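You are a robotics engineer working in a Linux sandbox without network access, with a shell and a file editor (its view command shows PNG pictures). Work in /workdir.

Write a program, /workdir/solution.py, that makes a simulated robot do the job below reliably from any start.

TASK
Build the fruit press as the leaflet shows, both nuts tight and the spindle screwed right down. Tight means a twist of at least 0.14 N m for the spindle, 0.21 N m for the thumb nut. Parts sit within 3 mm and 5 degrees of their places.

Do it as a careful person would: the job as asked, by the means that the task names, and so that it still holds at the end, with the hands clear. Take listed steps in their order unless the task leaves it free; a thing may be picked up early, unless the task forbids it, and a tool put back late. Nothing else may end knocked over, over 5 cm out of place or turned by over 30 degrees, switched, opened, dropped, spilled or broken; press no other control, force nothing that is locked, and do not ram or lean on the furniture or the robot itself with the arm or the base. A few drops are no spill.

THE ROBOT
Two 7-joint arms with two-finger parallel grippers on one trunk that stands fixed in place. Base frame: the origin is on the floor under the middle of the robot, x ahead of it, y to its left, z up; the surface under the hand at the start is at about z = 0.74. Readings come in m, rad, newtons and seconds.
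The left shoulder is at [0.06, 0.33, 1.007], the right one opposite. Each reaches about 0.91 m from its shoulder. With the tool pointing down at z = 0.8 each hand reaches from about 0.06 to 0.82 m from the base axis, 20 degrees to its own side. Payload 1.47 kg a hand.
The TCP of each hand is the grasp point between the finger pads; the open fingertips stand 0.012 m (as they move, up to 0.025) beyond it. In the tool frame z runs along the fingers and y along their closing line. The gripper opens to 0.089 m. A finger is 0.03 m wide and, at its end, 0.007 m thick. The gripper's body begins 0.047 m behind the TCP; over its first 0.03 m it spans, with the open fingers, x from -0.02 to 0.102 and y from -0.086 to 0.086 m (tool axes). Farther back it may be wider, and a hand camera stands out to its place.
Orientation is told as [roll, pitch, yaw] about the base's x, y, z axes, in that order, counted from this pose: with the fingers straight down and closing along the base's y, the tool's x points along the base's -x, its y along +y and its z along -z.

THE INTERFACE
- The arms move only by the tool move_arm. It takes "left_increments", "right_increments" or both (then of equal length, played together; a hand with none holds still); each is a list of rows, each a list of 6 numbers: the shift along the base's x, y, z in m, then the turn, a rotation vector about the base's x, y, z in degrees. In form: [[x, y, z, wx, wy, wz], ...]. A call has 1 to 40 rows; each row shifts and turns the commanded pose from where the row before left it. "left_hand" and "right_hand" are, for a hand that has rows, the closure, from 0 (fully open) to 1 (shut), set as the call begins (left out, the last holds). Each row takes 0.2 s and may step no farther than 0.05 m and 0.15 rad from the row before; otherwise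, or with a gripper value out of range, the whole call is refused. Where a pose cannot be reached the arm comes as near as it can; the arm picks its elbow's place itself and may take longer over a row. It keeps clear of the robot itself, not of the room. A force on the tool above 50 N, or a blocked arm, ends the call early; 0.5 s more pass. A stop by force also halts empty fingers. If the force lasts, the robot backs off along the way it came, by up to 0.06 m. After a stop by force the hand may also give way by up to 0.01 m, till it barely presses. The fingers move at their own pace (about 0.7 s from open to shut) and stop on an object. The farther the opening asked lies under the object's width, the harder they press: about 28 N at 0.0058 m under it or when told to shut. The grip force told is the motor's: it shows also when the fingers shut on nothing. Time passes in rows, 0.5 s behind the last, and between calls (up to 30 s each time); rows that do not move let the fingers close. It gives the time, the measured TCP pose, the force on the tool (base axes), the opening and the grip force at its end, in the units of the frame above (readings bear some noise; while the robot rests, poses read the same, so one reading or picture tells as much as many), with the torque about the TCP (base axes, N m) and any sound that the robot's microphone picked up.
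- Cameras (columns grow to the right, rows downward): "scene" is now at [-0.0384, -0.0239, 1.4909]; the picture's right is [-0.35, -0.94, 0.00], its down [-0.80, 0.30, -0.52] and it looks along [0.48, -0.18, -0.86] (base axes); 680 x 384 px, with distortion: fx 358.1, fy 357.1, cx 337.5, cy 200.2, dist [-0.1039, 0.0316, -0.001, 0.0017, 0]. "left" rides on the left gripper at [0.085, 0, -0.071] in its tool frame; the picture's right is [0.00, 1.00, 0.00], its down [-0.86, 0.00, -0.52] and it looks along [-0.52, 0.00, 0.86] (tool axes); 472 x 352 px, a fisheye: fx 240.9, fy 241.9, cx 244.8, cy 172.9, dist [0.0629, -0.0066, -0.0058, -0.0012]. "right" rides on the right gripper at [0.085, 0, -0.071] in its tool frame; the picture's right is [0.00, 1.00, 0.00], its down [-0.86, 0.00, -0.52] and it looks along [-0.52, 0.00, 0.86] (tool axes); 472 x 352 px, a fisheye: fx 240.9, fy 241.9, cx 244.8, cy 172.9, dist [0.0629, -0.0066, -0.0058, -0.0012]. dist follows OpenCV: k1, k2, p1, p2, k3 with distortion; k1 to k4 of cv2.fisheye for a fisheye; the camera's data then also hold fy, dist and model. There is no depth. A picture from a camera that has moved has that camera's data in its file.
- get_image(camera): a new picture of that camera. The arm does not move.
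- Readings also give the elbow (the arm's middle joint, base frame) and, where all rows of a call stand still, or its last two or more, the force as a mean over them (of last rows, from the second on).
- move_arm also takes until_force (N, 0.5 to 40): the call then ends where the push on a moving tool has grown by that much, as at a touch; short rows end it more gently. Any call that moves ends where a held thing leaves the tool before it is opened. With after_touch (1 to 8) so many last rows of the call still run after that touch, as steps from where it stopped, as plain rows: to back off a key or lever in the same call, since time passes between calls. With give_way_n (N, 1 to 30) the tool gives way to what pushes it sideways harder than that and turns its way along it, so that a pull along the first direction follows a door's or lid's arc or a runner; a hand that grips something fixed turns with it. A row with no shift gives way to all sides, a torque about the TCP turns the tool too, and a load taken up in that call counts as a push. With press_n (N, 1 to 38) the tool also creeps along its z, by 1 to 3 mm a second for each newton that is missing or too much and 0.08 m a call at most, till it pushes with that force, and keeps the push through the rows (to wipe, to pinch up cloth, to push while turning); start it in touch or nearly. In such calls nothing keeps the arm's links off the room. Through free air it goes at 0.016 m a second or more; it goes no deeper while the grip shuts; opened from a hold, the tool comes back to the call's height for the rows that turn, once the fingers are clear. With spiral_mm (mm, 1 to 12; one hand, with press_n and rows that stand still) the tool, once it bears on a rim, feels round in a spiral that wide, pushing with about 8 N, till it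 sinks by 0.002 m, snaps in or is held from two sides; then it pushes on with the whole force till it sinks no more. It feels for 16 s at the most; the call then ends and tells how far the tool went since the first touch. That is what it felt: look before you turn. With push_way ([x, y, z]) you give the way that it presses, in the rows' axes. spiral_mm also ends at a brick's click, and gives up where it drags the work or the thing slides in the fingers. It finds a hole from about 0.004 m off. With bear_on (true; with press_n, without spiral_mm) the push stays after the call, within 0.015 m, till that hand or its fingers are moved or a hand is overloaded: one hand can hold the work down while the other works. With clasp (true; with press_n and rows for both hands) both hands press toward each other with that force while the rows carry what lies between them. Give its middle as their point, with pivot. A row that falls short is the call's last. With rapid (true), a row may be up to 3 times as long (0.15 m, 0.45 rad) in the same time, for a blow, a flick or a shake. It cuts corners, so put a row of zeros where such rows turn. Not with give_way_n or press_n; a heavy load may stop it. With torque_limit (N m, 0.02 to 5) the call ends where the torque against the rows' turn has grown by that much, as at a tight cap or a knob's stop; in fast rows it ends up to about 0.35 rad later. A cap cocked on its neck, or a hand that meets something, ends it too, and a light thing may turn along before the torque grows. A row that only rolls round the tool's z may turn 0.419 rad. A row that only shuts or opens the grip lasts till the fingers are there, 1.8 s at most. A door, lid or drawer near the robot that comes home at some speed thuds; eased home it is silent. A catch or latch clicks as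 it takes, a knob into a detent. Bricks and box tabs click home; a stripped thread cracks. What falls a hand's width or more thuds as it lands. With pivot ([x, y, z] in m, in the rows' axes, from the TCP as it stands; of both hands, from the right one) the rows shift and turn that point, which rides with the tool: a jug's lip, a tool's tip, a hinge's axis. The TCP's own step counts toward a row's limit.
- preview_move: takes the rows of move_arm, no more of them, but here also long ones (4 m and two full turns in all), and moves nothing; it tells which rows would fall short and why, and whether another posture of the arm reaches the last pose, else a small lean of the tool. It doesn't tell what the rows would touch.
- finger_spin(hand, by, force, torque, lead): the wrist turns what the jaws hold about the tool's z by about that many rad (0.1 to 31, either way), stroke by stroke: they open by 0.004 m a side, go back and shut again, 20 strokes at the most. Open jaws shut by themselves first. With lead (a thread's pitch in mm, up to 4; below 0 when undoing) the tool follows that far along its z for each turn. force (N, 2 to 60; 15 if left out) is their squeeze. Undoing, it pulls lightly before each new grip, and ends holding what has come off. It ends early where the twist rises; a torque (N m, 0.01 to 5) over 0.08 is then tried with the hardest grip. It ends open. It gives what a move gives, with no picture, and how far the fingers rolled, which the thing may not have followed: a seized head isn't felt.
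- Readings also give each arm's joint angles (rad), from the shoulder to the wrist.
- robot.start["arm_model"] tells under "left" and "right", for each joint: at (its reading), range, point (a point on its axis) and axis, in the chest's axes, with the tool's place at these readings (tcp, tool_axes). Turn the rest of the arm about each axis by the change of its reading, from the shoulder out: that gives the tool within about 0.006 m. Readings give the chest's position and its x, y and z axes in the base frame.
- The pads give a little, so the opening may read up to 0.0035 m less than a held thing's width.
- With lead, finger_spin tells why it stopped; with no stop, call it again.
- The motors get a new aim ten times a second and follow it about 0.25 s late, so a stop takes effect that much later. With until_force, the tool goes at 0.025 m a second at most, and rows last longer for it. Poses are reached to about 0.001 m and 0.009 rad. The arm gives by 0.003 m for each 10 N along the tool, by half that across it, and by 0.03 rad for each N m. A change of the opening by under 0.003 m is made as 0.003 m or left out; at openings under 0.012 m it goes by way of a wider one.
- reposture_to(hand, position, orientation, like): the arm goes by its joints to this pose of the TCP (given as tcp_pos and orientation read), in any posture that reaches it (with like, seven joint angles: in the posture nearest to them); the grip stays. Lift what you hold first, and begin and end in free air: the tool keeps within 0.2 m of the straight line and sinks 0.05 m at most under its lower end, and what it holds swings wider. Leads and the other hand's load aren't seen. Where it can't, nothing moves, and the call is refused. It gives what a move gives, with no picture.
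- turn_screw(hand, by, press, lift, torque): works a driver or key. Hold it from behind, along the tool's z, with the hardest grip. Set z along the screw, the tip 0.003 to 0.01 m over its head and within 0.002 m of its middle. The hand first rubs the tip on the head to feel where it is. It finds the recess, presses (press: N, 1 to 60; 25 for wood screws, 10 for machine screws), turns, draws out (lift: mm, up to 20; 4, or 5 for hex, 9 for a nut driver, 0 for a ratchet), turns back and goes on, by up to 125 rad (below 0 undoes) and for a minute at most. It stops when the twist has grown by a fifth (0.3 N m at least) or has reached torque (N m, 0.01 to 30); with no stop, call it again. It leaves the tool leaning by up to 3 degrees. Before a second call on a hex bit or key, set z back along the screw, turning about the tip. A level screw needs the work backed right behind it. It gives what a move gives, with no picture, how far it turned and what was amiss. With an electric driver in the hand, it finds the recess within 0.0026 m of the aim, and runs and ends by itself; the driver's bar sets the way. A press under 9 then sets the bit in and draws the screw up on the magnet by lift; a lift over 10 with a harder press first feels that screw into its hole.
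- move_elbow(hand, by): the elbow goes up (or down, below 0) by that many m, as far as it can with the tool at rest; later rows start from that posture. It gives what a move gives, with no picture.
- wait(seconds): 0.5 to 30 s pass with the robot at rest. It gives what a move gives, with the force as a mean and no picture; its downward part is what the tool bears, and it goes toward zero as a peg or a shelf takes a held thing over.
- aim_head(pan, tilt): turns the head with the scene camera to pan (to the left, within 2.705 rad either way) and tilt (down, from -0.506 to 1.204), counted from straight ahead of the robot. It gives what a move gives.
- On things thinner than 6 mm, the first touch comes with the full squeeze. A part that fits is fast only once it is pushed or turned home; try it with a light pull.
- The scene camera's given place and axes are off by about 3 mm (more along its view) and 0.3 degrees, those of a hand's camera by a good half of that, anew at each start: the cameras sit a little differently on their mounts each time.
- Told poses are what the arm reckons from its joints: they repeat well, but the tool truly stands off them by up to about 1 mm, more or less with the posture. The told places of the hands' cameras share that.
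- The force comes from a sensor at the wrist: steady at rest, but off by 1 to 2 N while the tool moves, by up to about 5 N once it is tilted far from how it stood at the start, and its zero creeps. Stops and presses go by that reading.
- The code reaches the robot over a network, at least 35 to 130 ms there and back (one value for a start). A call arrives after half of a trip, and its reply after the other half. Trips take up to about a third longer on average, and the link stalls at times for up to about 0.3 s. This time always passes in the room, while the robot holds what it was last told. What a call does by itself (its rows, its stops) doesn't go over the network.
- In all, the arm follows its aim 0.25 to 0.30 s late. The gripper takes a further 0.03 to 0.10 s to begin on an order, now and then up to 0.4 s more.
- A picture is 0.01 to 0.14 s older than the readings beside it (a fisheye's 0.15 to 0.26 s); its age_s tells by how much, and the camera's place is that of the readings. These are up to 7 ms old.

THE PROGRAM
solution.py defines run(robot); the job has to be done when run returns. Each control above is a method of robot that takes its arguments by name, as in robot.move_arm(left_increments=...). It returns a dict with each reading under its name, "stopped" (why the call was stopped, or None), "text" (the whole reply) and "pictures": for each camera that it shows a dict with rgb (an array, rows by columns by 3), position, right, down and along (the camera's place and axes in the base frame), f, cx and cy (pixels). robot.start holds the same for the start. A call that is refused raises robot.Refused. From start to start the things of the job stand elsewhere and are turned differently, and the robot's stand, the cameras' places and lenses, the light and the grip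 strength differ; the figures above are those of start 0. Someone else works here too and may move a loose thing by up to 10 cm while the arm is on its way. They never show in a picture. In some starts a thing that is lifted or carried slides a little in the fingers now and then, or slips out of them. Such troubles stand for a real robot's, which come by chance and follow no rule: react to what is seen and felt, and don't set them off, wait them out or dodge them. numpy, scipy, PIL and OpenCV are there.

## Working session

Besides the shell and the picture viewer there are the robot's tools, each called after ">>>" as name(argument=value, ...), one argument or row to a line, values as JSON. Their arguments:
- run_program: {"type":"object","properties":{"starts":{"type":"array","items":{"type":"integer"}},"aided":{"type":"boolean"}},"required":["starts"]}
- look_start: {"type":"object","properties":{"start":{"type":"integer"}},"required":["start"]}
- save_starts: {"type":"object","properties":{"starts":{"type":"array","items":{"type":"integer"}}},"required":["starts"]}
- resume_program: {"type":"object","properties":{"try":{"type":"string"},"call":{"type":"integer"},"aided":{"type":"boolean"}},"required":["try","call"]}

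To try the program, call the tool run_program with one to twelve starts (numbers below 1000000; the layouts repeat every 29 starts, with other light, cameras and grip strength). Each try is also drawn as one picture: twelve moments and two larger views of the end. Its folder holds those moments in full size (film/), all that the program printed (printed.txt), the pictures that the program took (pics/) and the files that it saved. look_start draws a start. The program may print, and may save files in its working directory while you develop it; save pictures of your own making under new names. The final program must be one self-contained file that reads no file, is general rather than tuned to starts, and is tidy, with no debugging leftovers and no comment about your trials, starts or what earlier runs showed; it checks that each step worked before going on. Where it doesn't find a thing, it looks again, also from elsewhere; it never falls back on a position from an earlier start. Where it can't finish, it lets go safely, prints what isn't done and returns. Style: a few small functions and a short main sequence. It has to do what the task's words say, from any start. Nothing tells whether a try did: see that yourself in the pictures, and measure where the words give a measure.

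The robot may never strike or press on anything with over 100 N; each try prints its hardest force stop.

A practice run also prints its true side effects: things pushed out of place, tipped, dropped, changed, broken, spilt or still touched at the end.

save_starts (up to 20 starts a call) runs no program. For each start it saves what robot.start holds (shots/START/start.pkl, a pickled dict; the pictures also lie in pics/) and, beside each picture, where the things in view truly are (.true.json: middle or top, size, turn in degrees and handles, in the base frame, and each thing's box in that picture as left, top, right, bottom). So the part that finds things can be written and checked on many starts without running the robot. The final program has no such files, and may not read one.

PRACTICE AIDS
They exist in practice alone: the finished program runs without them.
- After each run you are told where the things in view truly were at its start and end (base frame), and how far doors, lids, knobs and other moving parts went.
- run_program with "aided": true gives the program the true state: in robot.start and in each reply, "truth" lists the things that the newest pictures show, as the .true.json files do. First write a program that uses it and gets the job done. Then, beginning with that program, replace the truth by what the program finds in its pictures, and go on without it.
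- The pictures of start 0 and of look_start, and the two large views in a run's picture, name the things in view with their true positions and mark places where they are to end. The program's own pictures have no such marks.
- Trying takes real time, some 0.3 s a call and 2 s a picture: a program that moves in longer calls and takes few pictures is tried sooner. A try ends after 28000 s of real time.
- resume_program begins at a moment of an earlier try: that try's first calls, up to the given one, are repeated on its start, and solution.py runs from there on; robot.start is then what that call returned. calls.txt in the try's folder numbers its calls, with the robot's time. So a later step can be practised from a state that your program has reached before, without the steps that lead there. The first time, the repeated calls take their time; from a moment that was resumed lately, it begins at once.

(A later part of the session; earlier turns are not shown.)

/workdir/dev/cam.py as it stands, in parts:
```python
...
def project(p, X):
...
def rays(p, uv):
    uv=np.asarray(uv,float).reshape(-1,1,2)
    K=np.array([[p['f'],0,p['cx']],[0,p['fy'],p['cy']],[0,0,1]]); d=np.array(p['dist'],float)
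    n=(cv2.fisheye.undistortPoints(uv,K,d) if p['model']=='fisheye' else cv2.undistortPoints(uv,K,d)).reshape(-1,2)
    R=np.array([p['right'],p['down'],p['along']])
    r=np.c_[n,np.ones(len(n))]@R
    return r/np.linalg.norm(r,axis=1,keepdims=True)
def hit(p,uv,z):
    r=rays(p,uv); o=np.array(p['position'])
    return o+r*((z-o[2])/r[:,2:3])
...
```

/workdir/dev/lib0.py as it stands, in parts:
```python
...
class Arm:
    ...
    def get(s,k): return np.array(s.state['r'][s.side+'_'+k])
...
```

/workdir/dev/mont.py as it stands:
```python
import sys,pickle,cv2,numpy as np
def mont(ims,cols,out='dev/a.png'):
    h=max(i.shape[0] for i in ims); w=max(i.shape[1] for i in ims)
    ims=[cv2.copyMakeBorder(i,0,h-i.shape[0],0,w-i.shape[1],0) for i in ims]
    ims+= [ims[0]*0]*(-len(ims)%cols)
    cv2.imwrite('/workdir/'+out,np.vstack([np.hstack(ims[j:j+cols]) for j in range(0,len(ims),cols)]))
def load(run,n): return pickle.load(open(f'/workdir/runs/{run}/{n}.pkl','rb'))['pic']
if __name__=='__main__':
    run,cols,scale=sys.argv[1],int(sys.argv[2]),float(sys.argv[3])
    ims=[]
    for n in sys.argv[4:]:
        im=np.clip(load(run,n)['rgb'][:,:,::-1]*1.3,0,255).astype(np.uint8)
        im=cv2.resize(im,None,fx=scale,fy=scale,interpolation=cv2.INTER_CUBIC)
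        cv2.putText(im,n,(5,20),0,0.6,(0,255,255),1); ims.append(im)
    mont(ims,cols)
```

View /workdir/dev/a.png

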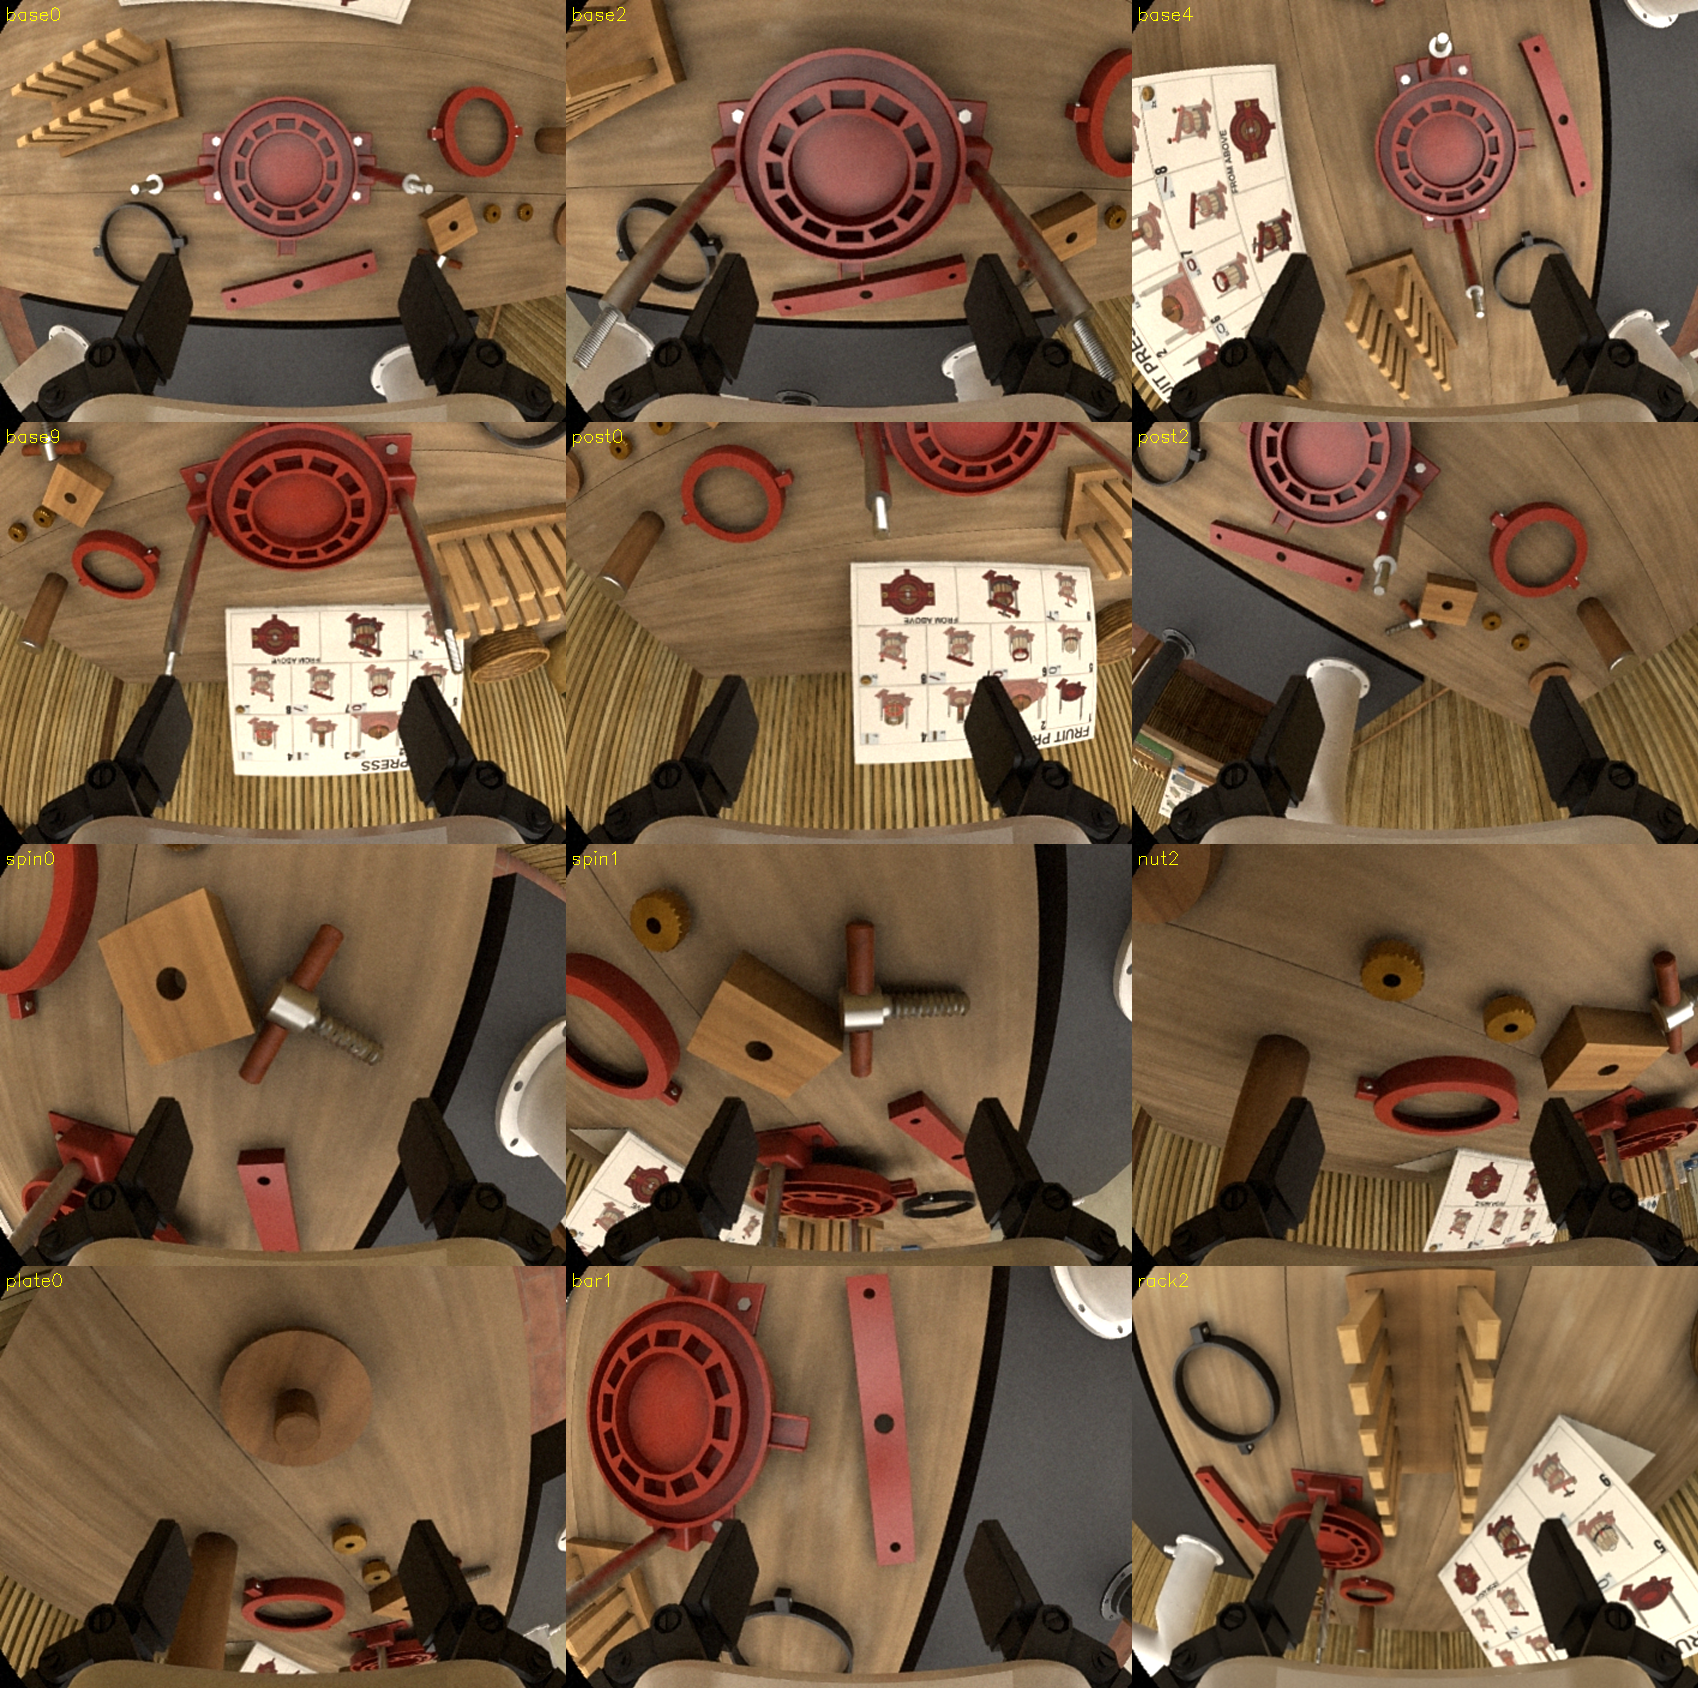

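```bash
cd /workdir; cat > dev/tri.py <<'EOF'
import sys; sys.path.insert(0,'/workdir/dev')
from cam import *
from mont import *
names='base0 base2 base4 base9 post0 post2 spin0 spin1 nut2 plate0 bar1 rack2'.split()
P=[load('006_start0',n) for n in names]
def ob(x,y):
    i=int(x//566)+3*int(y//422)
    return P[i],((x%566+.5)/1.2-.5,(y%422+.5)/1.2-.5)
def tri(name,*pts):
    A=np.zeros((3,3));b=np.zeros(3);obs=[ob(*q) for q in pts]
    for p,uv in obs:
        r=rays(p,[uv])[0];M=np.eye(3)-np.outer(r,r);A+=M;b+=M@p['position']
    X=np.linalg.solve(A,b)
    print(name,X.round(4),[np.linalg.norm(project(p,X)-uv).round(1) for p,uv in obs]); return X
def at(name,z,*pts):
    print(name,[hit(ob(*q)[0],[ob(*q)[1]],z)[0].round(4) for q in pts])
tri('stud R',(429,189),(1442,39),(881,530),(1379,591),(170,672))
tri('stud L',(136,191),(583,364),(1481,313),(457,669))
tri('shoulder R',(412,183),(1440,46),(879,503),(1385,564),(173,650))
tri('bolt',(358,141),(965,116),(1405,79),(1421,468))
tri('bolt',(358,196),(1463,70),(200,478),(1381,515),(744,1304))
tri('slot far',(288,123),(848,99),(1403,150),(298,546),(608,1411))
tri('slot near',(289,210),(851,219),(1494,149),(298,460),(718,1415))
tri('rim far',(287,97),(848,48),(1375,150),(298,569),(588,1410))
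tri('rim near',(289,235),(852,260),(1520,148),(768,1416))
tri('spout',(288,254),(1536,137),(808,1433))
tri('bar hole mid',(298,284),(866,295),(1563,119),(1281,556),(884,1424))
tri('bar hole R',(368,262),(1537,48),(1352,580),(264,1181),(869,1294),(916,1121))
tri('bar hole L',(231,299),(1582,184),(1217,537),(895,1547))
tri('holder hole',(451,222),(171,984),(760,1050),(1606,1070),(1447,605))
tri('holder c1',(99,940),(688,1040),(1547,1089))
tri('holder c2',(206,888),(728,997),(1576,1042))
tri('holder c3',(256,1036),(842,1054),(1673,1045))
tri('spin tip',(380,1056),(969,1004),(1386,630))
tri('handle1',(333,929),(860,922),(1662,958))
tri('handle2',(250,1080),(861,1075))
tri('hub',(296,1012),(864,1010),(1414,623),(1672,1014))
tri('nut1',(493,213),(653,925),(1511,1027),(1491,622))
tri('nut2',(526,212),(1392,980),(1521,643))
at('slot corners',0.79,(831,90),(865,89),(865,108),(832,109))
at('ring',0.79,(848,80),(848,116),(848,48),(848,55))
at('foot',0.746,(985,100),(986,145),(722,102))
at('lug',0.78,(988,143),(992,165),(714,148),(710,168))
at('bar',0.756,(846,1277),(886,1273),(877,1565),(914,1562))
at('plate',0.752,(220,1397),(372,1397));at('peg',0.782,(274,1433),(319,1433))
at('spin',0.751,(273,1015),(289,987),(320,1003),(307,1036),(314,1035),(322,1018),(322,924),(343,935))
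at('nut',0.756,(1362,978),(1424,978),(1383,980),(1401,980))
at('post',0.95,(1373,563),(1398,565),(1379,564),(1391,565))
EOF
python3 dev/tri.py
```

```text
stud R [ 0.4122 -0.2225  0.9438] [np.float64(5.4), np.float64(2.1), np.float64(5.3), np.float64(4.3), np.float64(6.7)]
stud L [ 0.4122 -0.0199  0.951 ] [np.float64(1.3), np.float64(0.9), np.float64(1.0), np.float64(0.3)]
shoulder R [ 0.4135 -0.2218  0.9204] [np.float64(2.5), np.float64(3.1), np.float64(2.5), np.float64(2.4), np.float64(0.7)]
bolt [ 0.4515 -0.2181  0.7435] [np.float64(0.7), np.float64(0.5), np.float64(1.3), np.float64(1.6)]
bolt [ 0.3766 -0.2174  0.7465] [np.float64(1.5), np.float64(1.5), np.float64(1.1), np.float64(2.4), np.float64(1.4)]
slot far [ 0.4687 -0.1255  0.7813] [np.float64(2.4), np.float64(5.4), np.float64(5.6), np.float64(5.4), np.float64(8.6)]
slot near [ 0.3632 -0.1204  0.7776] [np.float64(3.1), np.float64(5.2), np.float64(6.6), np.float64(7.6), np.float64(9.1)]
rim far [ 0.502  -0.1275  0.7813] [np.float64(3.3), np.float64(8.0), np.float64(8.3), np.float64(5.9), np.float64(9.6)]
rim near [ 0.329  -0.1233  0.7863] [np.float64(3.4), np.float64(1.8), np.float64(7.2), np.float64(10.0)]
spout [ 0.301  -0.1232  0.7758] [np.float64(2.2), np.float64(2.3), np.float64(0.1)]
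bar hole mid [ 0.2488 -0.1368  0.7531] [np.float64(0.6), np.float64(0.5), np.float64(1.6), np.float64(1.9), np.float64(1.0)]
bar hole R [ 0.2779 -0.2353  0.7552] [np.float64(3.4), np.float64(1.9), np.float64(1.7), np.float64(2.5), np.float64(1.1), np.float64(3.0)]
bar hole L [ 0.2199 -0.0378  0.7516] [np.float64(1.6), np.float64(1.6), np.float64(1.7), np.float64(1.8)]
holder hole [ 0.3394 -0.3572  0.766 ] [np.float64(2.4), np.float64(2.7), np.float64(1.7), np.float64(2.9), np.float64(0.6)]
holder c1 [ 0.3781 -0.3777  0.7675] [np.float64(4.0), np.float64(4.7), np.float64(1.7)]
holder c2 [ 0.3288 -0.4018  0.7678] [np.float64(7.3), np.float64(11.5), np.float64(5.8)]
holder c3 [ 0.2924 -0.3417  0.77  ] [np.float64(2.2), np.float64(3.1), np.float64(3.7)]
spin tip [ 0.2215 -0.3301  0.7398] [np.float64(2.9), np.float64(3.7), np.float64(1.5)]
handle1 [ 0.2643 -0.397   0.747 ] [np.float64(1.4), np.float64(0.9), np.float64(0.6)]
handle2 [ 0.2941 -0.3136  0.7625] [np.float64(0.0), np.float64(0.0)]
hub [ 0.2771 -0.3509  0.7533] [np.float64(2.3), np.float64(3.3), np.float64(1.8), np.float64(3.0)]
nut1 [ 0.3524 -0.4394  0.7545] [np.float64(1.2), np.float64(3.4), np.float64(3.5), np.float64(1.2)]
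nut2 [ 0.3548 -0.5124  0.754 ] [np.float64(1.1), np.float64(2.1), np.float64(0.7)]
slot corners [array([ 0.4766, -0.1105,  0.79  ]), array([ 0.4771, -0.1325,  0.79  ]), array([ 0.4645, -0.1326,  0.79  ]), array([ 0.4639, -0.1108,  0.79  ])]
ring [array([ 0.483 , -0.1216,  0.79  ]), array([ 0.4591, -0.1213,  0.79  ]), array([ 0.5034, -0.1218,  0.79  ]), array([ 0.4989, -0.1217,  0.79  ])]
foot [array([ 0.467 , -0.2338,  0.746 ]), array([ 0.4272, -0.2416,  0.746 ]), array([ 0.4657, -0.0114,  0.746 ])]
lug [array([ 0.4399, -0.2269,  0.78  ]), array([ 0.4219, -0.234 ,  0.78  ]), array([ 0.4359, -0.0148,  0.78  ]), array([ 0.419 , -0.0071,  0.78  ])]
bar [array([ 0.2967, -0.2457,  0.756 ]), array([ 0.2672, -0.2546,  0.756 ]), array([ 0.2326, -0.0228,  0.756 ]), array([ 0.202 , -0.0303,  0.756 ])]
plate [array([ 0.3621, -0.6757,  0.752 ]), array([ 0.287 , -0.6318,  0.752 ])]
peg [array([ 0.3369, -0.6546,  0.782 ]), array([ 0.3179, -0.6435,  0.782 ])]
spin [array([ 0.2877, -0.3477,  0.751 ]), array([ 0.282 , -0.3638,  0.751 ]), array([ 0.2646, -0.3585,  0.751 ]), array([ 0.2678, -0.3395,  0.751 ]), array([ 0.2642, -0.3407,  0.751 ]), array([ 0.2619, -0.3508,  0.751 ]), array([ 0.2716, -0.3981,  0.751 ]), array([ 0.2602, -0.3949,  0.751 ])]
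nut [array([ 0.3574, -0.5255,  0.756 ]), array([ 0.3434, -0.5   ,  0.756 ]), array([ 0.3539, -0.5162,  0.756 ]), array([ 0.3498, -0.5088,  0.756 ])]
post [array([ 0.4256, -0.2078,  0.95  ]), array([ 0.4333, -0.2193,  0.95  ]), array([ 0.4271, -0.2108,  0.95  ]), array([ 0.4308, -0.2163,  0.95  ])]
```

```bash
cd /workdir; mkdir -p src; cat > src/geometry.py <<'EOF'
import itertools

import cv2
import numpy as np
from scipy.spatial.transform import Rotation

MM = 0.001


# ---------------------------------------------------------------- frames and shapes

def frame(at=(0, 0, 0), turn=(0, 0, 0)):
    """A pose as a 4x4 matrix, from a place and a rotation vector in degrees."""
    pose = np.eye(4)
    pose[:3, :3] = Rotation.from_rotvec(turn, degrees=True).as_matrix()
    pose[:3, 3] = at
    return pose


def apply(pose, points):
    return np.asarray(points) @ pose[:3, :3].T + pose[:3, 3]


def inverse(pose):
    return np.linalg.inv(pose)


class Solid:
    """A box or a rod, or a hole of that form, within a part. Sizes and places are in mm."""

    def __init__(self, size, heights, at=(0, 0, 0), turn=(0, 0, 0), hole=False, seen=True):
        self.round, self.hole, self.seen = np.isscalar(size), hole, seen
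        self.half = np.r_[np.broadcast_to(size, 2), heights[1] - heights[0]] * MM / 2
        self.pose = frame(np.multiply(at, MM), turn) @ frame((0, 0, np.mean(heights) * MM))
        self.back = inverse(self.pose)

    def distance(self, points):
        over = np.abs(apply(self.back, points))
        if self.round:
            over = np.stack([np.hypot(over[..., 0], over[..., 1]), over[..., 2]], -1)
        over = over - self.half[int(self.round):]
        return np.linalg.norm(np.maximum(over, 0), axis=-1) + np.minimum(over.max(-1), 0)

    def edges(self, eye, step):
        """Points along the edges and the outline seen from the eye, and their directions."""
        points, ways, lines = [], [], []
        if self.round:
            radius, height = self.half[1:]
            angle = np.linspace(0, 2 * np.pi, max(12, round(6.3 * radius / step)), endpoint=False)
            for z in (-height, height):
                points.append(np.c_[radius * np.cos(angle), radius * np.sin(angle), 0 * angle + z])
                ways.append(np.c_[-np.sin(angle), np.cos(angle), 0 * angle])
            x, y, _ = apply(self.back, eye)
            spread = np.arccos(min(1, radius / np.hypot(x, y)))
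            for angle in [] if self.hole else np.arctan2(y, x) + np.array([-spread, spread]):
                lines.append((radius * np.array([np.cos(angle), np.sin(angle), 0]), 2))
        else:
            for axis, a, b in itertools.product(range(3), (-1, 1), (-1, 1)):
                lines.append((np.roll([0, a, b], axis) * self.half, axis))
        for middle, axis in lines:
            count = max(1, round(1.93 * self.half[axis] / step))
            along = (2 * np.arange(count) + 1 - count) / (count + 0.5) * self.half[axis]
            points.append(middle + np.outer(along, np.eye(3)[axis]))
            ways.append(np.tile(np.eye(3)[axis], (count, 1)))
        return apply(self.pose, np.vstack(points)), np.vstack(ways) @ self.pose[:3, :3].T


def distance(shape, points):
    """Signed distance of points from a shape, a list of solids and holes taken in their order."""
    result = np.ones(np.shape(points)[:-1])
    for solid in shape:
        own = solid.distance(points)
        result = np.maximum(result, -own) if solid.hole else np.minimum(result, own)
    return result
EOF
cat > src/vision.py <<'EOF'


# ---------------------------------------------------------------- pictures

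class View:
    """A picture with its camera. `others` are the (shape, pose) pairs that may hide things."""

    def __init__(self, picture, mount=np.eye(4), others=()):
        self.lens, self.others = picture, others
        self.told = frame(picture["position"])
        axes = np.array([picture[name] for name in ("right", "down", "along")]).T
        self.told[:3, :3] = Rotation.from_matrix(axes).as_matrix()
        self.pose = self.told @ mount
        self.image = np.log(cv2.GaussianBlur(picture["rgb"].astype(np.float32), (0, 0), 0.7) + 20)

    def project(self, points, camera=None):
        x, y, z = np.moveaxis(apply(inverse(self.pose if camera is None else camera), points), -1, 0)
        k = self.lens["dist"]
        if self.lens["model"] == "fisheye":
            radius = np.hypot(x, y) + 1e-9
            angle = np.minimum(np.arctan2(radius, z), 1.3)
            scale = angle * np.polyval([*k[::-1], 1], angle ** 2) / radius
            u, v = x * scale, y * scale
        else:
            x, y = x / np.maximum(z, 1e-3), y / np.maximum(z, 1e-3)
            square = x * x + y * y
            scale = np.polyval([k[4], k[1], k[0], 1], np.minimum(square, 3))
            u = x * scale + 2 * k[2] * x * y + k[3] * (square + 2 * x * x)
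            v = y * scale + 2 * k[3] * x * y + k[2] * (square + 2 * y * y)
        return np.stack([self.lens["cx"] + self.lens["f"] * u, self.lens["cy"] + self.lens["fy"] * v], -1)

    def inside(self, pixels, margin=4):
        height, width = self.image.shape[:2]
        return np.all((pixels > margin) & (pixels < (width - 1 - margin, height - 1 - margin)), -1)

    def sample(self, pixels, image=None):
        pixels = pixels.astype(np.float32)
        return cv2.remap(self.image if image is None else image, pixels, None, cv2.INTER_LINEAR,
                         borderMode=cv2.BORDER_REPLICATE)

    def hidden(self, points, things):
        """Which points lie behind one of the things, given as (shape, pose) pairs."""
        eye = self.pose[:3, 3]
        length = np.linalg.norm(eye - points, axis=1, keepdims=True)
        steps = np.r_[np.arange(1, 30, 2), np.arange(32, 330, 5)] * MM
        rays = points[:, None] + np.minimum(steps, length - 0.03)[..., None] * ((eye - points) / length)[:, None]
        hidden = np.zeros(len(points), bool)
        for shape, pose in things:
            hidden[~hidden] = distance(shape, apply(inverse(pose), rays[~hidden])).min(1) < -0.2 * MM
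        return hidden

    def outline(self, shape, pose, step=4 * MM):
        """The edge points of a shape that this picture should show, in the shape's own frame."""
        eye = apply(inverse(pose), self.pose[:3, 3])
        points, ways = map(np.vstack, zip(*(solid.edges(eye, step) for solid in shape if solid.seen)))
        keep = (np.abs(distance(shape, points)) < 0.2 * MM) & self.inside(self.project(apply(pose, points)))
        keep[keep] = ~self.hidden(apply(pose, points[keep]), [(shape, pose), *self.others])
        return points[keep], ways[keep]

    def normals(self, points, ways):
        along = self.project(points + ways * MM) - self.project(points)
        return along[..., ::-1] * (1, -1) / (np.linalg.norm(along, axis=-1, keepdims=True) + 1e-9)

    def nearest_edges(self, pixels, normals, reach):
        """For each pixel, how far along its normal the picture's edge lies, and its contrast."""
        offsets = np.arange(-reach - 1, reach + 1.1, 0.5)
        line = pixels[:, None] + offsets[:, None] * normals[:, None]
        along = normals[:, None, ::-1] * (1, -1)
        profile = sum(self.sample(line + side * along) for side in (-1.2, 0, 1.2)) / 3
        slope = np.linalg.norm(profile[:, 2:] - profile[:, :-2], axis=-1)
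        before, here, after = slope[:, :-2], slope[:, 1:-1], slope[:, 2:]
        peaks = np.where((here >= before) & (here > after), here, 0)
        best = np.argmax(np.sqrt(peaks) * np.exp(-(offsets[2:-2] / reach) ** 2), axis=1)
        before, here, after, peak = (a[np.arange(len(best)), best] for a in (before, here, after, peaks))
        between = np.clip(0.25 * (before - after) / np.minimum(before - 2 * here + after, -1e-6), -0.25, 0.25)
        return offsets[2:-2][best] + between, peak
EOF
cat > dev/geofit.py <<'EOF'
"""dev: fit shape parameters, poses and camera mount to survey pictures"""
import sys,pickle
sys.path.insert(0,'/workdir/dev')
exec(open('/workdir/src/geometry.py').read()); exec(open('/workdir/src/vision.py').read())
from mont import mont,load
FING=[Solid((44,40),(-50,16),at=(0,s*62,0)) for s in(-1,1)]+[Solid((60,200),(-100,-36))]
CAM=np.eye(4); CAM[:3,:3]=Rotation.from_matrix(np.array([[0,1,0],[-.855,0,-.5185],[-.5185,0,.855]]).T).as_matrix(); CAM[:3,3]=[.086,0,-.0705]
def view(run,n):
    v=View(load(run,n)); v.others=[(FING,v.told@inverse(CAM))]; v.name=n; return v
def mountof(P): return frame([P['m%d'%i]*MM for i in range(3)],[P['m%d'%i] for i in range(3,6)])
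def fit(items,P,free,reaches=(6,4,3,2,2,1.5,1.5),step=4*MM,prior=None,quiet=False):
    """items: (shapefn, posefn, views)"""
    P0=dict(P)
    for reach in reaches:
        A=[];b=[];W=[]
        for sf,pf,views in items:
            for v in views:
                v.pose=v.told@mountof(P); shape,pose=sf(P),pf(P)
                def raw(Q):
                    cam=v.told@mountof(Q); po=pf(Q); eye=apply(inverse(po),cam[:3,3])
                    pts,ways=map(np.vstack,zip(*(s.edges(eye,step) for s in sf(Q) if s.seen)))
                    return pts,ways,po,cam
                pts,ways,po,cam=raw(P)
                keep=(np.abs(distance(shape,pts))<0.2*MM)&v.inside(v.project(apply(pose,pts)))
                keep[keep]=~v.hidden(apply(pose,pts[keep]),[(shape,pose),*v.others])
                if keep.sum()<3: continue
                X=apply(pose,pts[keep]); px=v.project(X); n=v.normals(X,ways[keep]@pose[:3,:3].T)
                off,pk=v.nearest_edges(px,n,reach)
                J=[]
                for k in free:
                    for e in (1e-3,-1e-3):
                        q,_,po,cam=raw(P|{k:P[k]+e})
                        if len(q)==len(pts): break
                    J.append(((v.project(apply(po,q[keep]),cam)-px)*n).sum(1)/e)
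                A.append(np.array(J).T);b.append(off);W.append(np.clip((pk-0.02)/0.06,0,1))
        A,b,W=np.vstack(A),np.concatenate(b),np.concatenate(W)
        d=np.zeros(len(free))
        for it in range(6):
            w=W/(1+((b-A@d)/(0.3*reach))**2)
            H=A.T@(A*w[:,None])+np.eye(len(free))*0.3
            d=np.linalg.solve(H,A.T@(w*b))
        for k,x in zip(free,d): P[k]+=x
    r=b-A@d
    if not quiet:
        print('rms',np.sqrt((w*r*r).sum()/w.sum()).round(3),'n',w.sum().round(),'of',len(w))
        print(', '.join(f'{k}={P[k]:.2f}(±{s:.2f})' for k,s in zip(free,np.sqrt(np.diag(np.linalg.inv(H))))))
    return P
def draw(v,things,scale=3,pad=14,step=2*MM,box=None,size=None):
    pts=np.vstack([v.project(apply(pose,v.outline(shape,pose,step)[0])) for shape,pose in things])
    h,w=v.image.shape[:2]
    if len(pts)==0: lo,hi=np.array([0,0]),np.array([w,h])
    else: lo=np.maximum(pts.min(0)-pad,0).astype(int); hi=np.minimum(pts.max(0)+pad,(w,h)).astype(int)
    if box is not None: lo,hi=np.array(box[:2]),np.array(box[2:])
    if size: scale=size/max(hi-lo)
    im=np.clip(v.lens['rgb'][lo[1]:hi[1],lo[0]:hi[0],::-1]*1.3,0,255).astype(np.uint8)
    im=cv2.resize(im,None,fx=scale,fy=scale,interpolation=cv2.INTER_CUBIC)
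    for p in (pts-lo+.5)*scale-.5: cv2.circle(im,tuple(np.round(p*16).astype(int)),12,(0,255,0),-1,cv2.LINE_AA,4)
    cv2.putText(im,getattr(v,'name',''),(3,14),0,0.5,(0,255,255),1)
    return im
def posefn(n): return lambda P: frame(np.array([P[n+'x'],P[n+'y'],P[n+'z']])*MM,(0,0,P[n+'a']))@frame(turn=(P.get(n+'r',0),P.get(n+'p',0),0))
EOF
cat > dev/g1.py <<'EOF'
exec(open('/workdir/dev/geofit.py').read())
def base(P):
    s=[Solid(P['D'],(P['z0'],P['zr'])),Solid(P['Di'],(P['zf'],P['zr']),hole=True),
       Solid(P['Do'],(P['zf'],P['zs'])),Solid(P['Dc'],(P['zc'],P['zs']),hole=True)]
    for k in range(12):
        a=np.radians(30*k)
        s.append(Solid((P['st'],P['sw']),(P['zb'],P['zs']),at=(P['sr']*np.cos(a),P['sr']*np.sin(a),0),turn=(0,0,30*k),hole=True))
    for g in(-1,1):
        s+=[Solid((P['fx'],P['fw']),(0,P['fz']),at=(0,g*(P['fy']-P['fw']/2),0)),
            Solid((P['lx'],P['lw']),(P['fz'],P['lz']),at=(0,g*(P['ly']-P['lw']/2),0)),
            Solid(P['pd'],(P['lz'],P['pz']),at=(0,g*P['py'],0)),Solid(P['td'],(P['pz'],P['tz']),at=(0,g*P['py'],0))]
    s.append(Solid((P['ql'],P['qw']),(P['q0'],P['q1']),at=(-P['D']/2-P['ql']/2,0,0)))
    return s
P=dict(bx=414,by=-121,bz=740,ba=0,D=176,z0=24,zr=42,Di=168,zf=32,Do=134,zs=46,Dc=90,zc=32,st=13,sw=23,sr=55,zb=32,fx=100,fw=40,fy=113,fz=5,lx=44,lw=24,ly=113,lz=36,pd=16,py=102,pz=182,td=8,tz=209,ql=26,qw=22,q0=28,q1=36,**{'m%d'%i:0 for i in range(6)})
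if __name__=='__main__':
    V=[view('006_start0',n) for n in 'base0 base1 base2 base3 base4 base5 base6 base7 base8 base9 post0 post2 post3 bar1'.split()]
    it=[(base,posefn('b'),V)]
    fit(it,P,['bx','by','ba']+['m%d'%i for i in range(6)],reaches=(7,5,4),step=6*MM)
    fit(it,P,[k for k in P if k not in('bz','fw','lw')],reaches=(4,3,3,2,2,1.5,1.5),step=6*MM)
    pickle.dump(P,open('/workdir/dev/P.pkl','wb'))
    mont([draw(V[i],[(base(P),posefn('b')(P))],size=850,step=3*MM) for i in (1,9,13,11)],2)
EOF
time python3 dev/g1.py
```

```text
rms 0.851 n 8197.0 of 12422
bx=413.68(±0.02), by=-121.05(±0.02), ba=0.07(±0.02), m0=-0.77(±0.08), m1=-0.97(±0.07), m2=3.04(±0.05), m3=-0.34(±0.01), m4=0.16(±0.02), m5=-0.17(±0.01)
rms 0.317 n 8366.0 of 12935
bx=413.46(±0.02), by=-120.83(±0.02), ba=-0.17(±0.02), D=167.50(±0.10), z0=15.45(±0.94), zr=45.57(±0.13), Di=167.43(±0.09), zf=35.20(±0.17), Do=136.22(±0.09), zs=50.17(±0.11), Dc=89.46(±0.11), zc=35.20(±0.26), st=11.93(±0.07), sw=21.96(±0.09), sr=54.99(±0.04), zb=35.79(±0.23), fx=100.59(±0.21), fy=114.46(±0.17), fz=7.04(±0.33), lx=39.70(±0.19), ly=112.23(±0.13), lz=31.90(±0.30), pd=14.00(±0.07), py=100.17(±0.05), pz=184.16(±0.18), td=6.45(±0.10), tz=214.28(±0.20), ql=28.20(±0.29), qw=22.76(±0.30), q0=26.86(±1.38), q1=35.20(±0.51), m0=-0.40(±0.08), m1=0.89(±0.09), m2=1.20(±0.08), m3=-0.24(±0.02), m4=0.01(±0.01), m5=0.04(±0.02)
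real	0m50.991s
user	0m50.731s
sys	0m1.144s
```

View /workdir/dev/a.png

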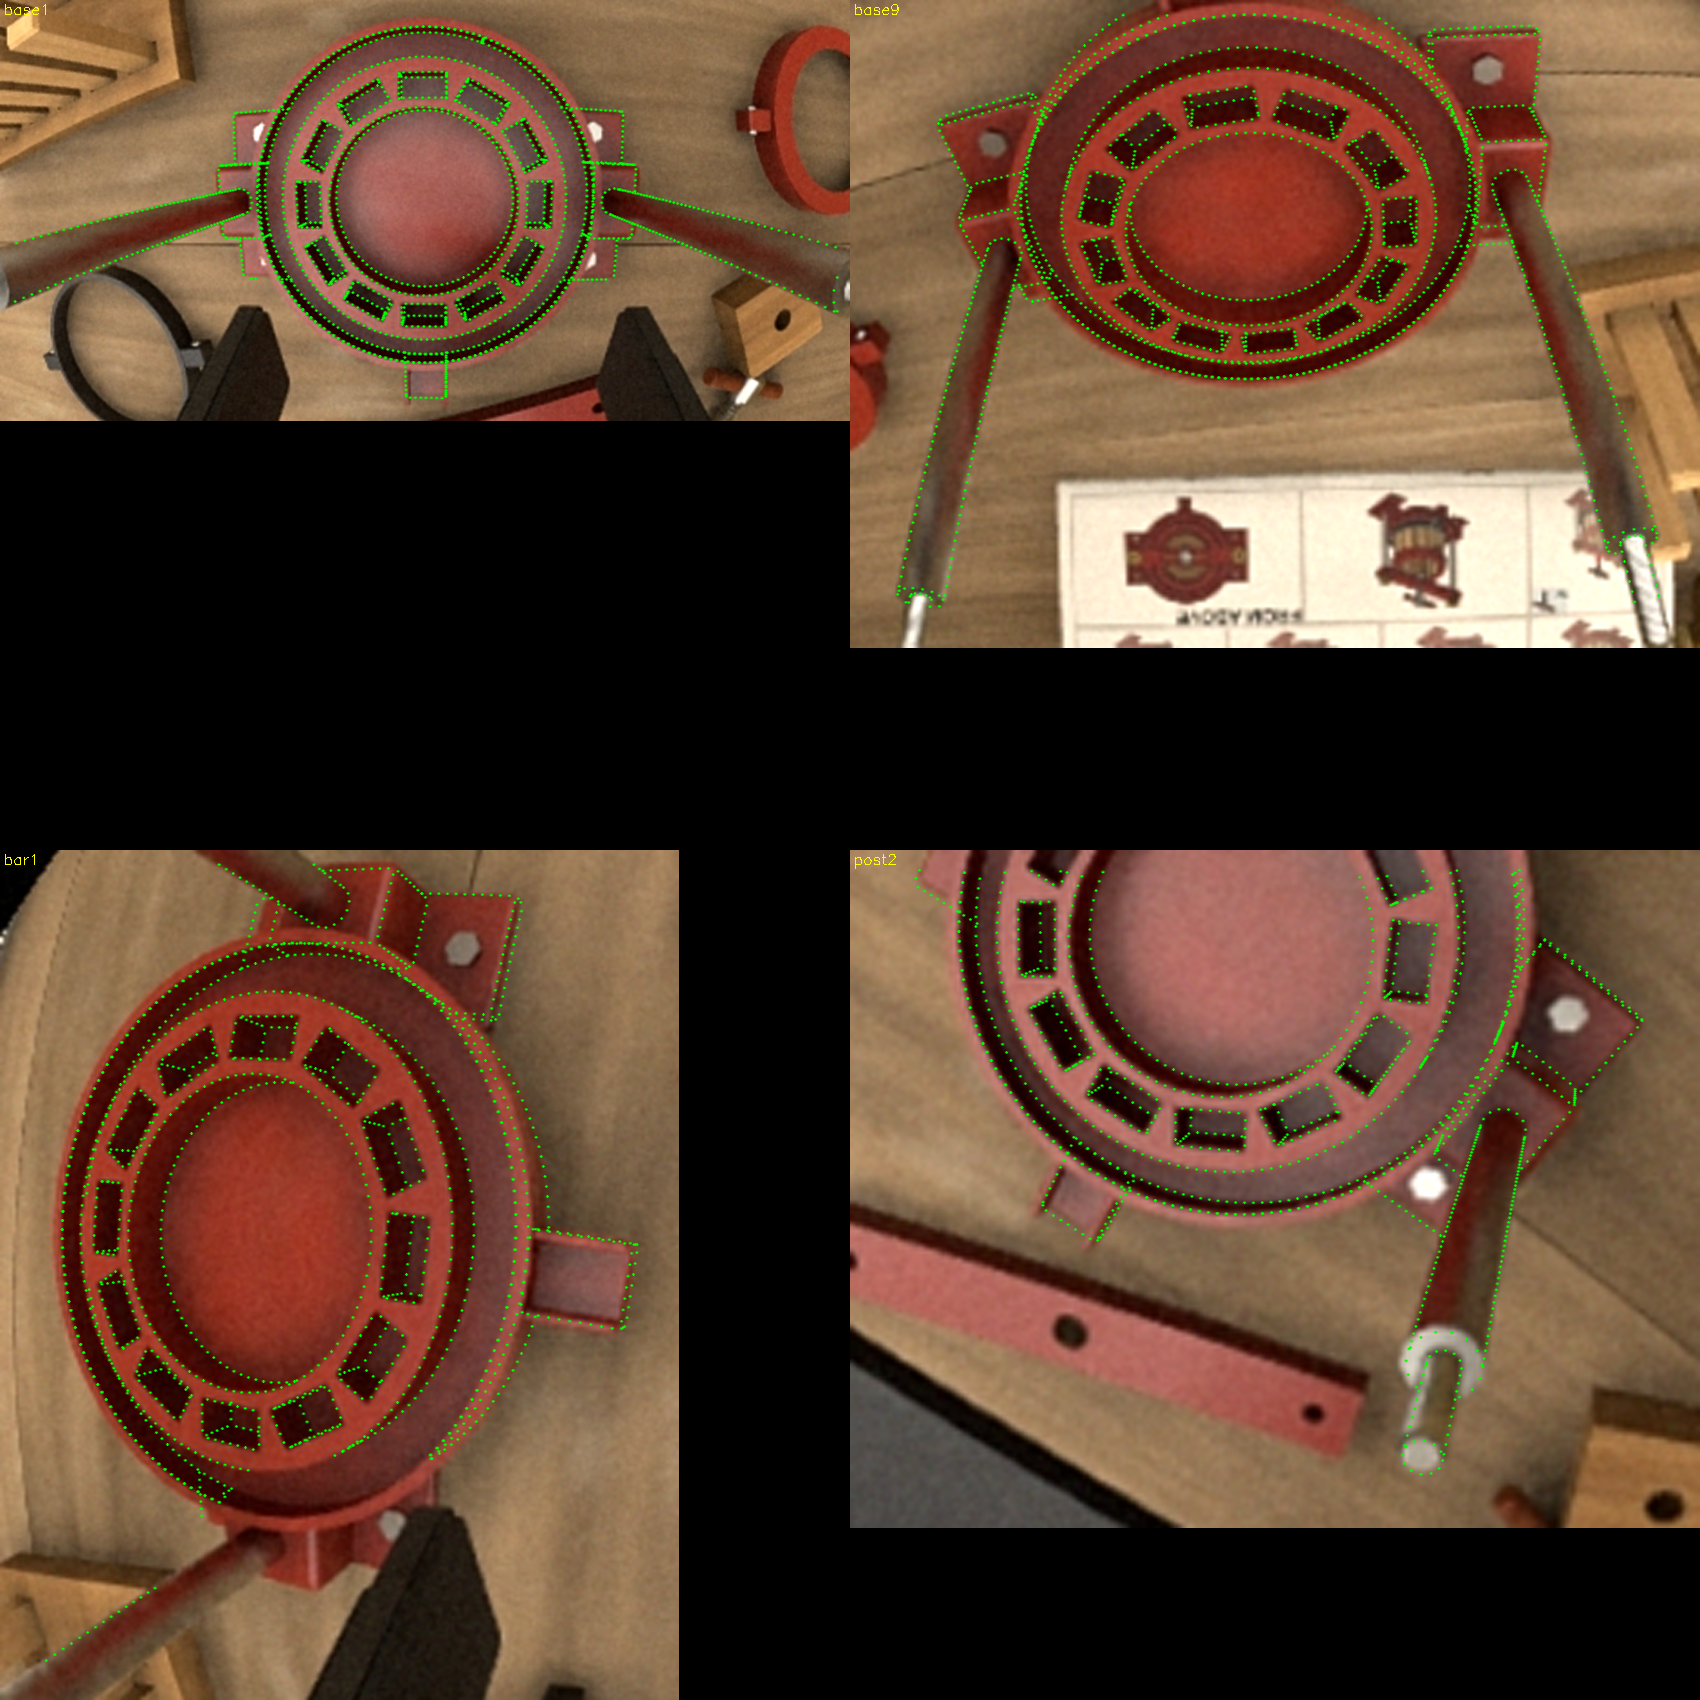

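```bash
cd /workdir; python3 - <<'EOF'
s=open('src/vision.py').read()
s=s.replace('''self.image = np.log(cv2.GaussianBlur(picture["rgb"].astype(np.float32), (0, 0), 0.7) + 20)''','''self.image = cv2.GaussianBlur(picture["rgb"].astype(np.float32), (0, 0), 0.6)''')
s=s.replace('''        slope = np.linalg.norm(profile[:, 2:] - profile[:, :-2], axis=-1)
''','''        level = profile.mean((1, 2))[:, None] + 30
        slope = np.linalg.norm(profile[:, 2:] - profile[:, :-2], axis=-1) / level
''')
open('src/vision.py','w').write(s)
EOF
cat > dev/g2.py <<'EOF'
exec(open('/workdir/dev/geofit.py').read())
exec(open('/workdir/dev/g1.py').read().split("if __name__")[0].split('\n',1)[1])
P=pickle.load(open('/workdir/dev/P.pkl','rb')); P.update(D=176,z0=30,st=13,sw=23)
V=[view('006_start0',n) for n in 'base0 base1 base2 base3 base4 base5 base6 base7 base8 base9 post0 post2 post3 bar1'.split()]
fit([(base,posefn('b'),V)],P,[k for k in P if k not in('bz','fw','lw')],reaches=(2,1.5,1.5),step=6*MM)
pickle.dump(P,open('/workdir/dev/P2.pkl','wb'))
EOF
python3 dev/g2.py &
cat > dev/g3.py <<'EOF'
exec(open('/workdir/dev/geofit.py').read())
M={k:v for k,v in pickle.load(open('/workdir/dev/P.pkl','rb')).items() if k[0]=='m'}
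def vs(s6,s4=''): return [view('006_start0',n) for n in s6.split()]+[view('004_start0',n) for n in s4.split()]
def lugs(P): return [Solid((P['ll'],P['lw']),(P['l0'],P['l1']),at=(g*(P['lr']-P['ll']/2),0,0)) for g in(-1,1)]
parts={
'red':(lambda P:[Solid(P['D'],(0,P['h'])),Solid(P['Di'],(P['h']-3,P['h']),hole=True),Solid(126,(0,P['h']-3),hole=True)]+lugs(P),
   dict(x=475,y=-402,z=740,a=-84,D=134,h=21,Di=102,ll=18,lw=12,l0=2,l1=18,lr=84),vs('red0 red1 post0 post2 nut1 nut2','red0 red1 nut0 spin0'),'z ll'),
'black':(lambda P:[Solid(P['D'],(0,P['h'])),Solid(P['Di'],(0,P['h']),hole=True)]+lugs(P),
   dict(x=301,y=110,z=740,a=-82,D=134,h=18,Di=127,ll=18,lw=12,l0=2,l1=16,lr=84,m0=0,m1=0,m2=0,m3=0,m4=0,m5=0),vs('black0 black1 rack2','black0 black1'),'z ll h'),
'plate':(lambda P:[Solid(P['D'],(0,P['h'])),Solid(P['d'],(P['h'],P['H']))],dict(x=332,y=-646,z=740,a=0,D=87,h=12,d=22,H=42),vs('plate0 plate1','plate0 nut0'),'z a'),
'block':(lambda P:[Solid(P['D'],(0,P['h'])),Solid(P['d'],(P['h'],P['H']))],dict(x=476,y=-551,z=740,a=0,D=44,h=127,d=46,H=132),vs('blk0 blk1 post0 post2','blk0 red1 nut0'),'z a'),
'bar':(lambda P:[Solid((P['L'],P['w']),(0,P['h'])),Solid(P['d'],(0,P['h']),hole=True)]+[Solid(P['e'],(0,P['h']),at=(g*P['s'],0,0),hole=True) for g in(-1,1)],
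   dict(x=249,y=-137,z=740,a=-73.6,L=230,w=30,h=16,d=13,e=9,s=100),vs('bar0 bar1 base4 base2 post2 spin0','bar0'),'z'),
'nut':(lambda P:[Solid(P['D'],(0,P['h'])),Solid(P['d'],(0,P['h']),hole=True)],dict(x=354.5,y=-512,z=740,a=0,D=28,h=15,d=8),vs('nut0 nut1 nut2 plate0 spin1','nut0 spin0 spin1'),'z a'),
'holder':(lambda P:[Solid((P['L'],P['w']),(0,P['h'])),Solid(P['d'],(2,P['h']),hole=True)],dict(x=336,y=-358,z=740,a=28,L=56,w=70,h=30,d=13),vs('spin0 spin1 nut1 nut2 spin3','spin0 spin1 nut0'),'z'),
'spindle':(lambda P:[Solid(P['D'],(P['h0'],P['h1']),turn=(0,90,0)),Solid(P['d'],(P['h1'],P['L']),turn=(0,90,0)),Solid(P['e'],(-P['s'],P['s']),turn=(90,0,0))],
   dict(x=277,y=-353,z=750,a=160,p=4,r=0,D=19,h0=-10,h1=10,d=12,L=58,e=12,s=44),vs('spin0 spin1 spin2 spin3 nut2','spin0 spin1'),''),
}
ims=[]
for n,(sf,P,V,fixed) in parts.items():
    P=M|P; print(n)
    ms=['m%d'%i for i in range(3)] if n=='black' else []
    fit([(sf,posefn(''),V)],P,['x','y']+([] if 'a' in fixed.split() else ['a'])+ms,reaches=(6,4),step=2*MM,quiet=True)
    fit([(sf,posefn(''),V)],P,[k for k in P if k[0]!='m' and k not in fixed.split()]+ms,reaches=(4,3,2,2,1.5,1.5),step=2*MM)
    for v in V[:2]: ims.append(draw(v,[(sf(P),posefn('')(P))],size=420,step=3*MM))
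mont(ims,4)
EOF
python3 dev/g3.py; wait
```

```text
red
rms 0.427 n 3152.0 of 6414
x=473.62(±0.03), y=-403.43(±0.03), a=-84.01(±0.05), D=131.54(±0.06), h=20.96(±0.04), Di=100.14(±0.06), lw=12.83(±0.14), l0=2.24(±0.25), l1=17.00(±0.12), lr=83.87(±0.09)
black
rms 0.367 n 1997.0 of 3460
x=300.35(±0.03), y=109.97(±0.03), a=-81.92(±0.05), D=133.59(±0.12), Di=126.16(±0.12), lw=13.89(±0.14), l0=2.64(±0.44), l1=17.84(±0.22), lr=83.75(±0.14), m0=0.73(±0.03), m1=1.12(±0.04), m2=1.01(±0.15)
plate
rms 0.384 n 517.0 of 1060
x=328.70(±0.05), y=-647.17(±0.05), D=86.65(±0.10), h=14.69(±0.15), d=23.71(±0.12), H=40.95(±0.28)
block
rms 0.368 n 998.0 of 1732
x=473.24(±0.05), y=-552.26(±0.04), D=43.54(±0.08), h=129.96(±0.09), d=43.87(±0.12), H=131.23(±0.09)
bar
rms 0.308 n 1817.0 of 2761
x=249.41(±0.05), y=-136.24(±0.08), a=-73.86(±0.03), L=231.63(±0.23), w=31.61(±0.07), h=15.88(±0.10), d=14.51(±0.22), e=7.98(±0.22), s=99.96(±0.16)
nut
rms 0.41 n 322.0 of 631
x=353.03(±0.06), y=-512.96(±0.06), D=27.94(±0.09), h=18.57(±0.13), d=8.20(±0.20)
holder
rms 0.386 n 965.0 of 1822
x=337.64(±0.05), y=-358.60(±0.04), a=27.54(±0.08), L=60.12(±0.09), w=68.74(±0.09), h=29.88(±0.07), d=15.19(±0.17)
spindle
rms 0.523 n 487.0 of 1406
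x=279.51(±0.06), y=-353.66(±0.07), z=753.09(±0.16), a=159.64(±0.09), p=6.03(±0.32), r=-4.75(±0.33), D=21.76(±0.26), h0=-9.95(±0.11), h1=9.72(±0.13), d=11.83(±0.14), L=57.95(±0.22), e=10.23(±0.11), s=45.14(±0.12)
rms 0.288 n 8694.0 of 12987
bx=413.45(±0.02), by=-120.82(±0.02), ba=-0.16(±0.02), D=176.14(±0.10), z0=33.29(±0.84), zr=45.94(±0.13), Di=167.59(±0.09), zf=34.26(±0.18), Do=135.92(±0.09), zs=50.12(±0.10), Dc=89.66(±0.10), zc=34.28(±0.24), st=12.43(±0.07), sw=22.53(±0.09), sr=54.98(±0.03), zb=34.44(±0.23), fx=100.88(±0.22), fy=114.41(±0.14), fz=7.19(±0.31), lx=39.91(±0.20), ly=112.45(±0.16), lz=31.75(±0.32), pd=14.46(±0.07), py=100.09(±0.05), pz=184.13(±0.17), td=6.40(±0.11), tz=214.15(±0.20), ql=27.82(±0.51), qw=22.09(±0.31), q0=26.05(±0.75), q1=36.86(±0.81), m0=-0.44(±0.08), m1=0.91(±0.08), m2=1.30(±0.08), m3=-0.22(±0.01), m4=0.02(±0.02), m5=0.04(±0.02)
```

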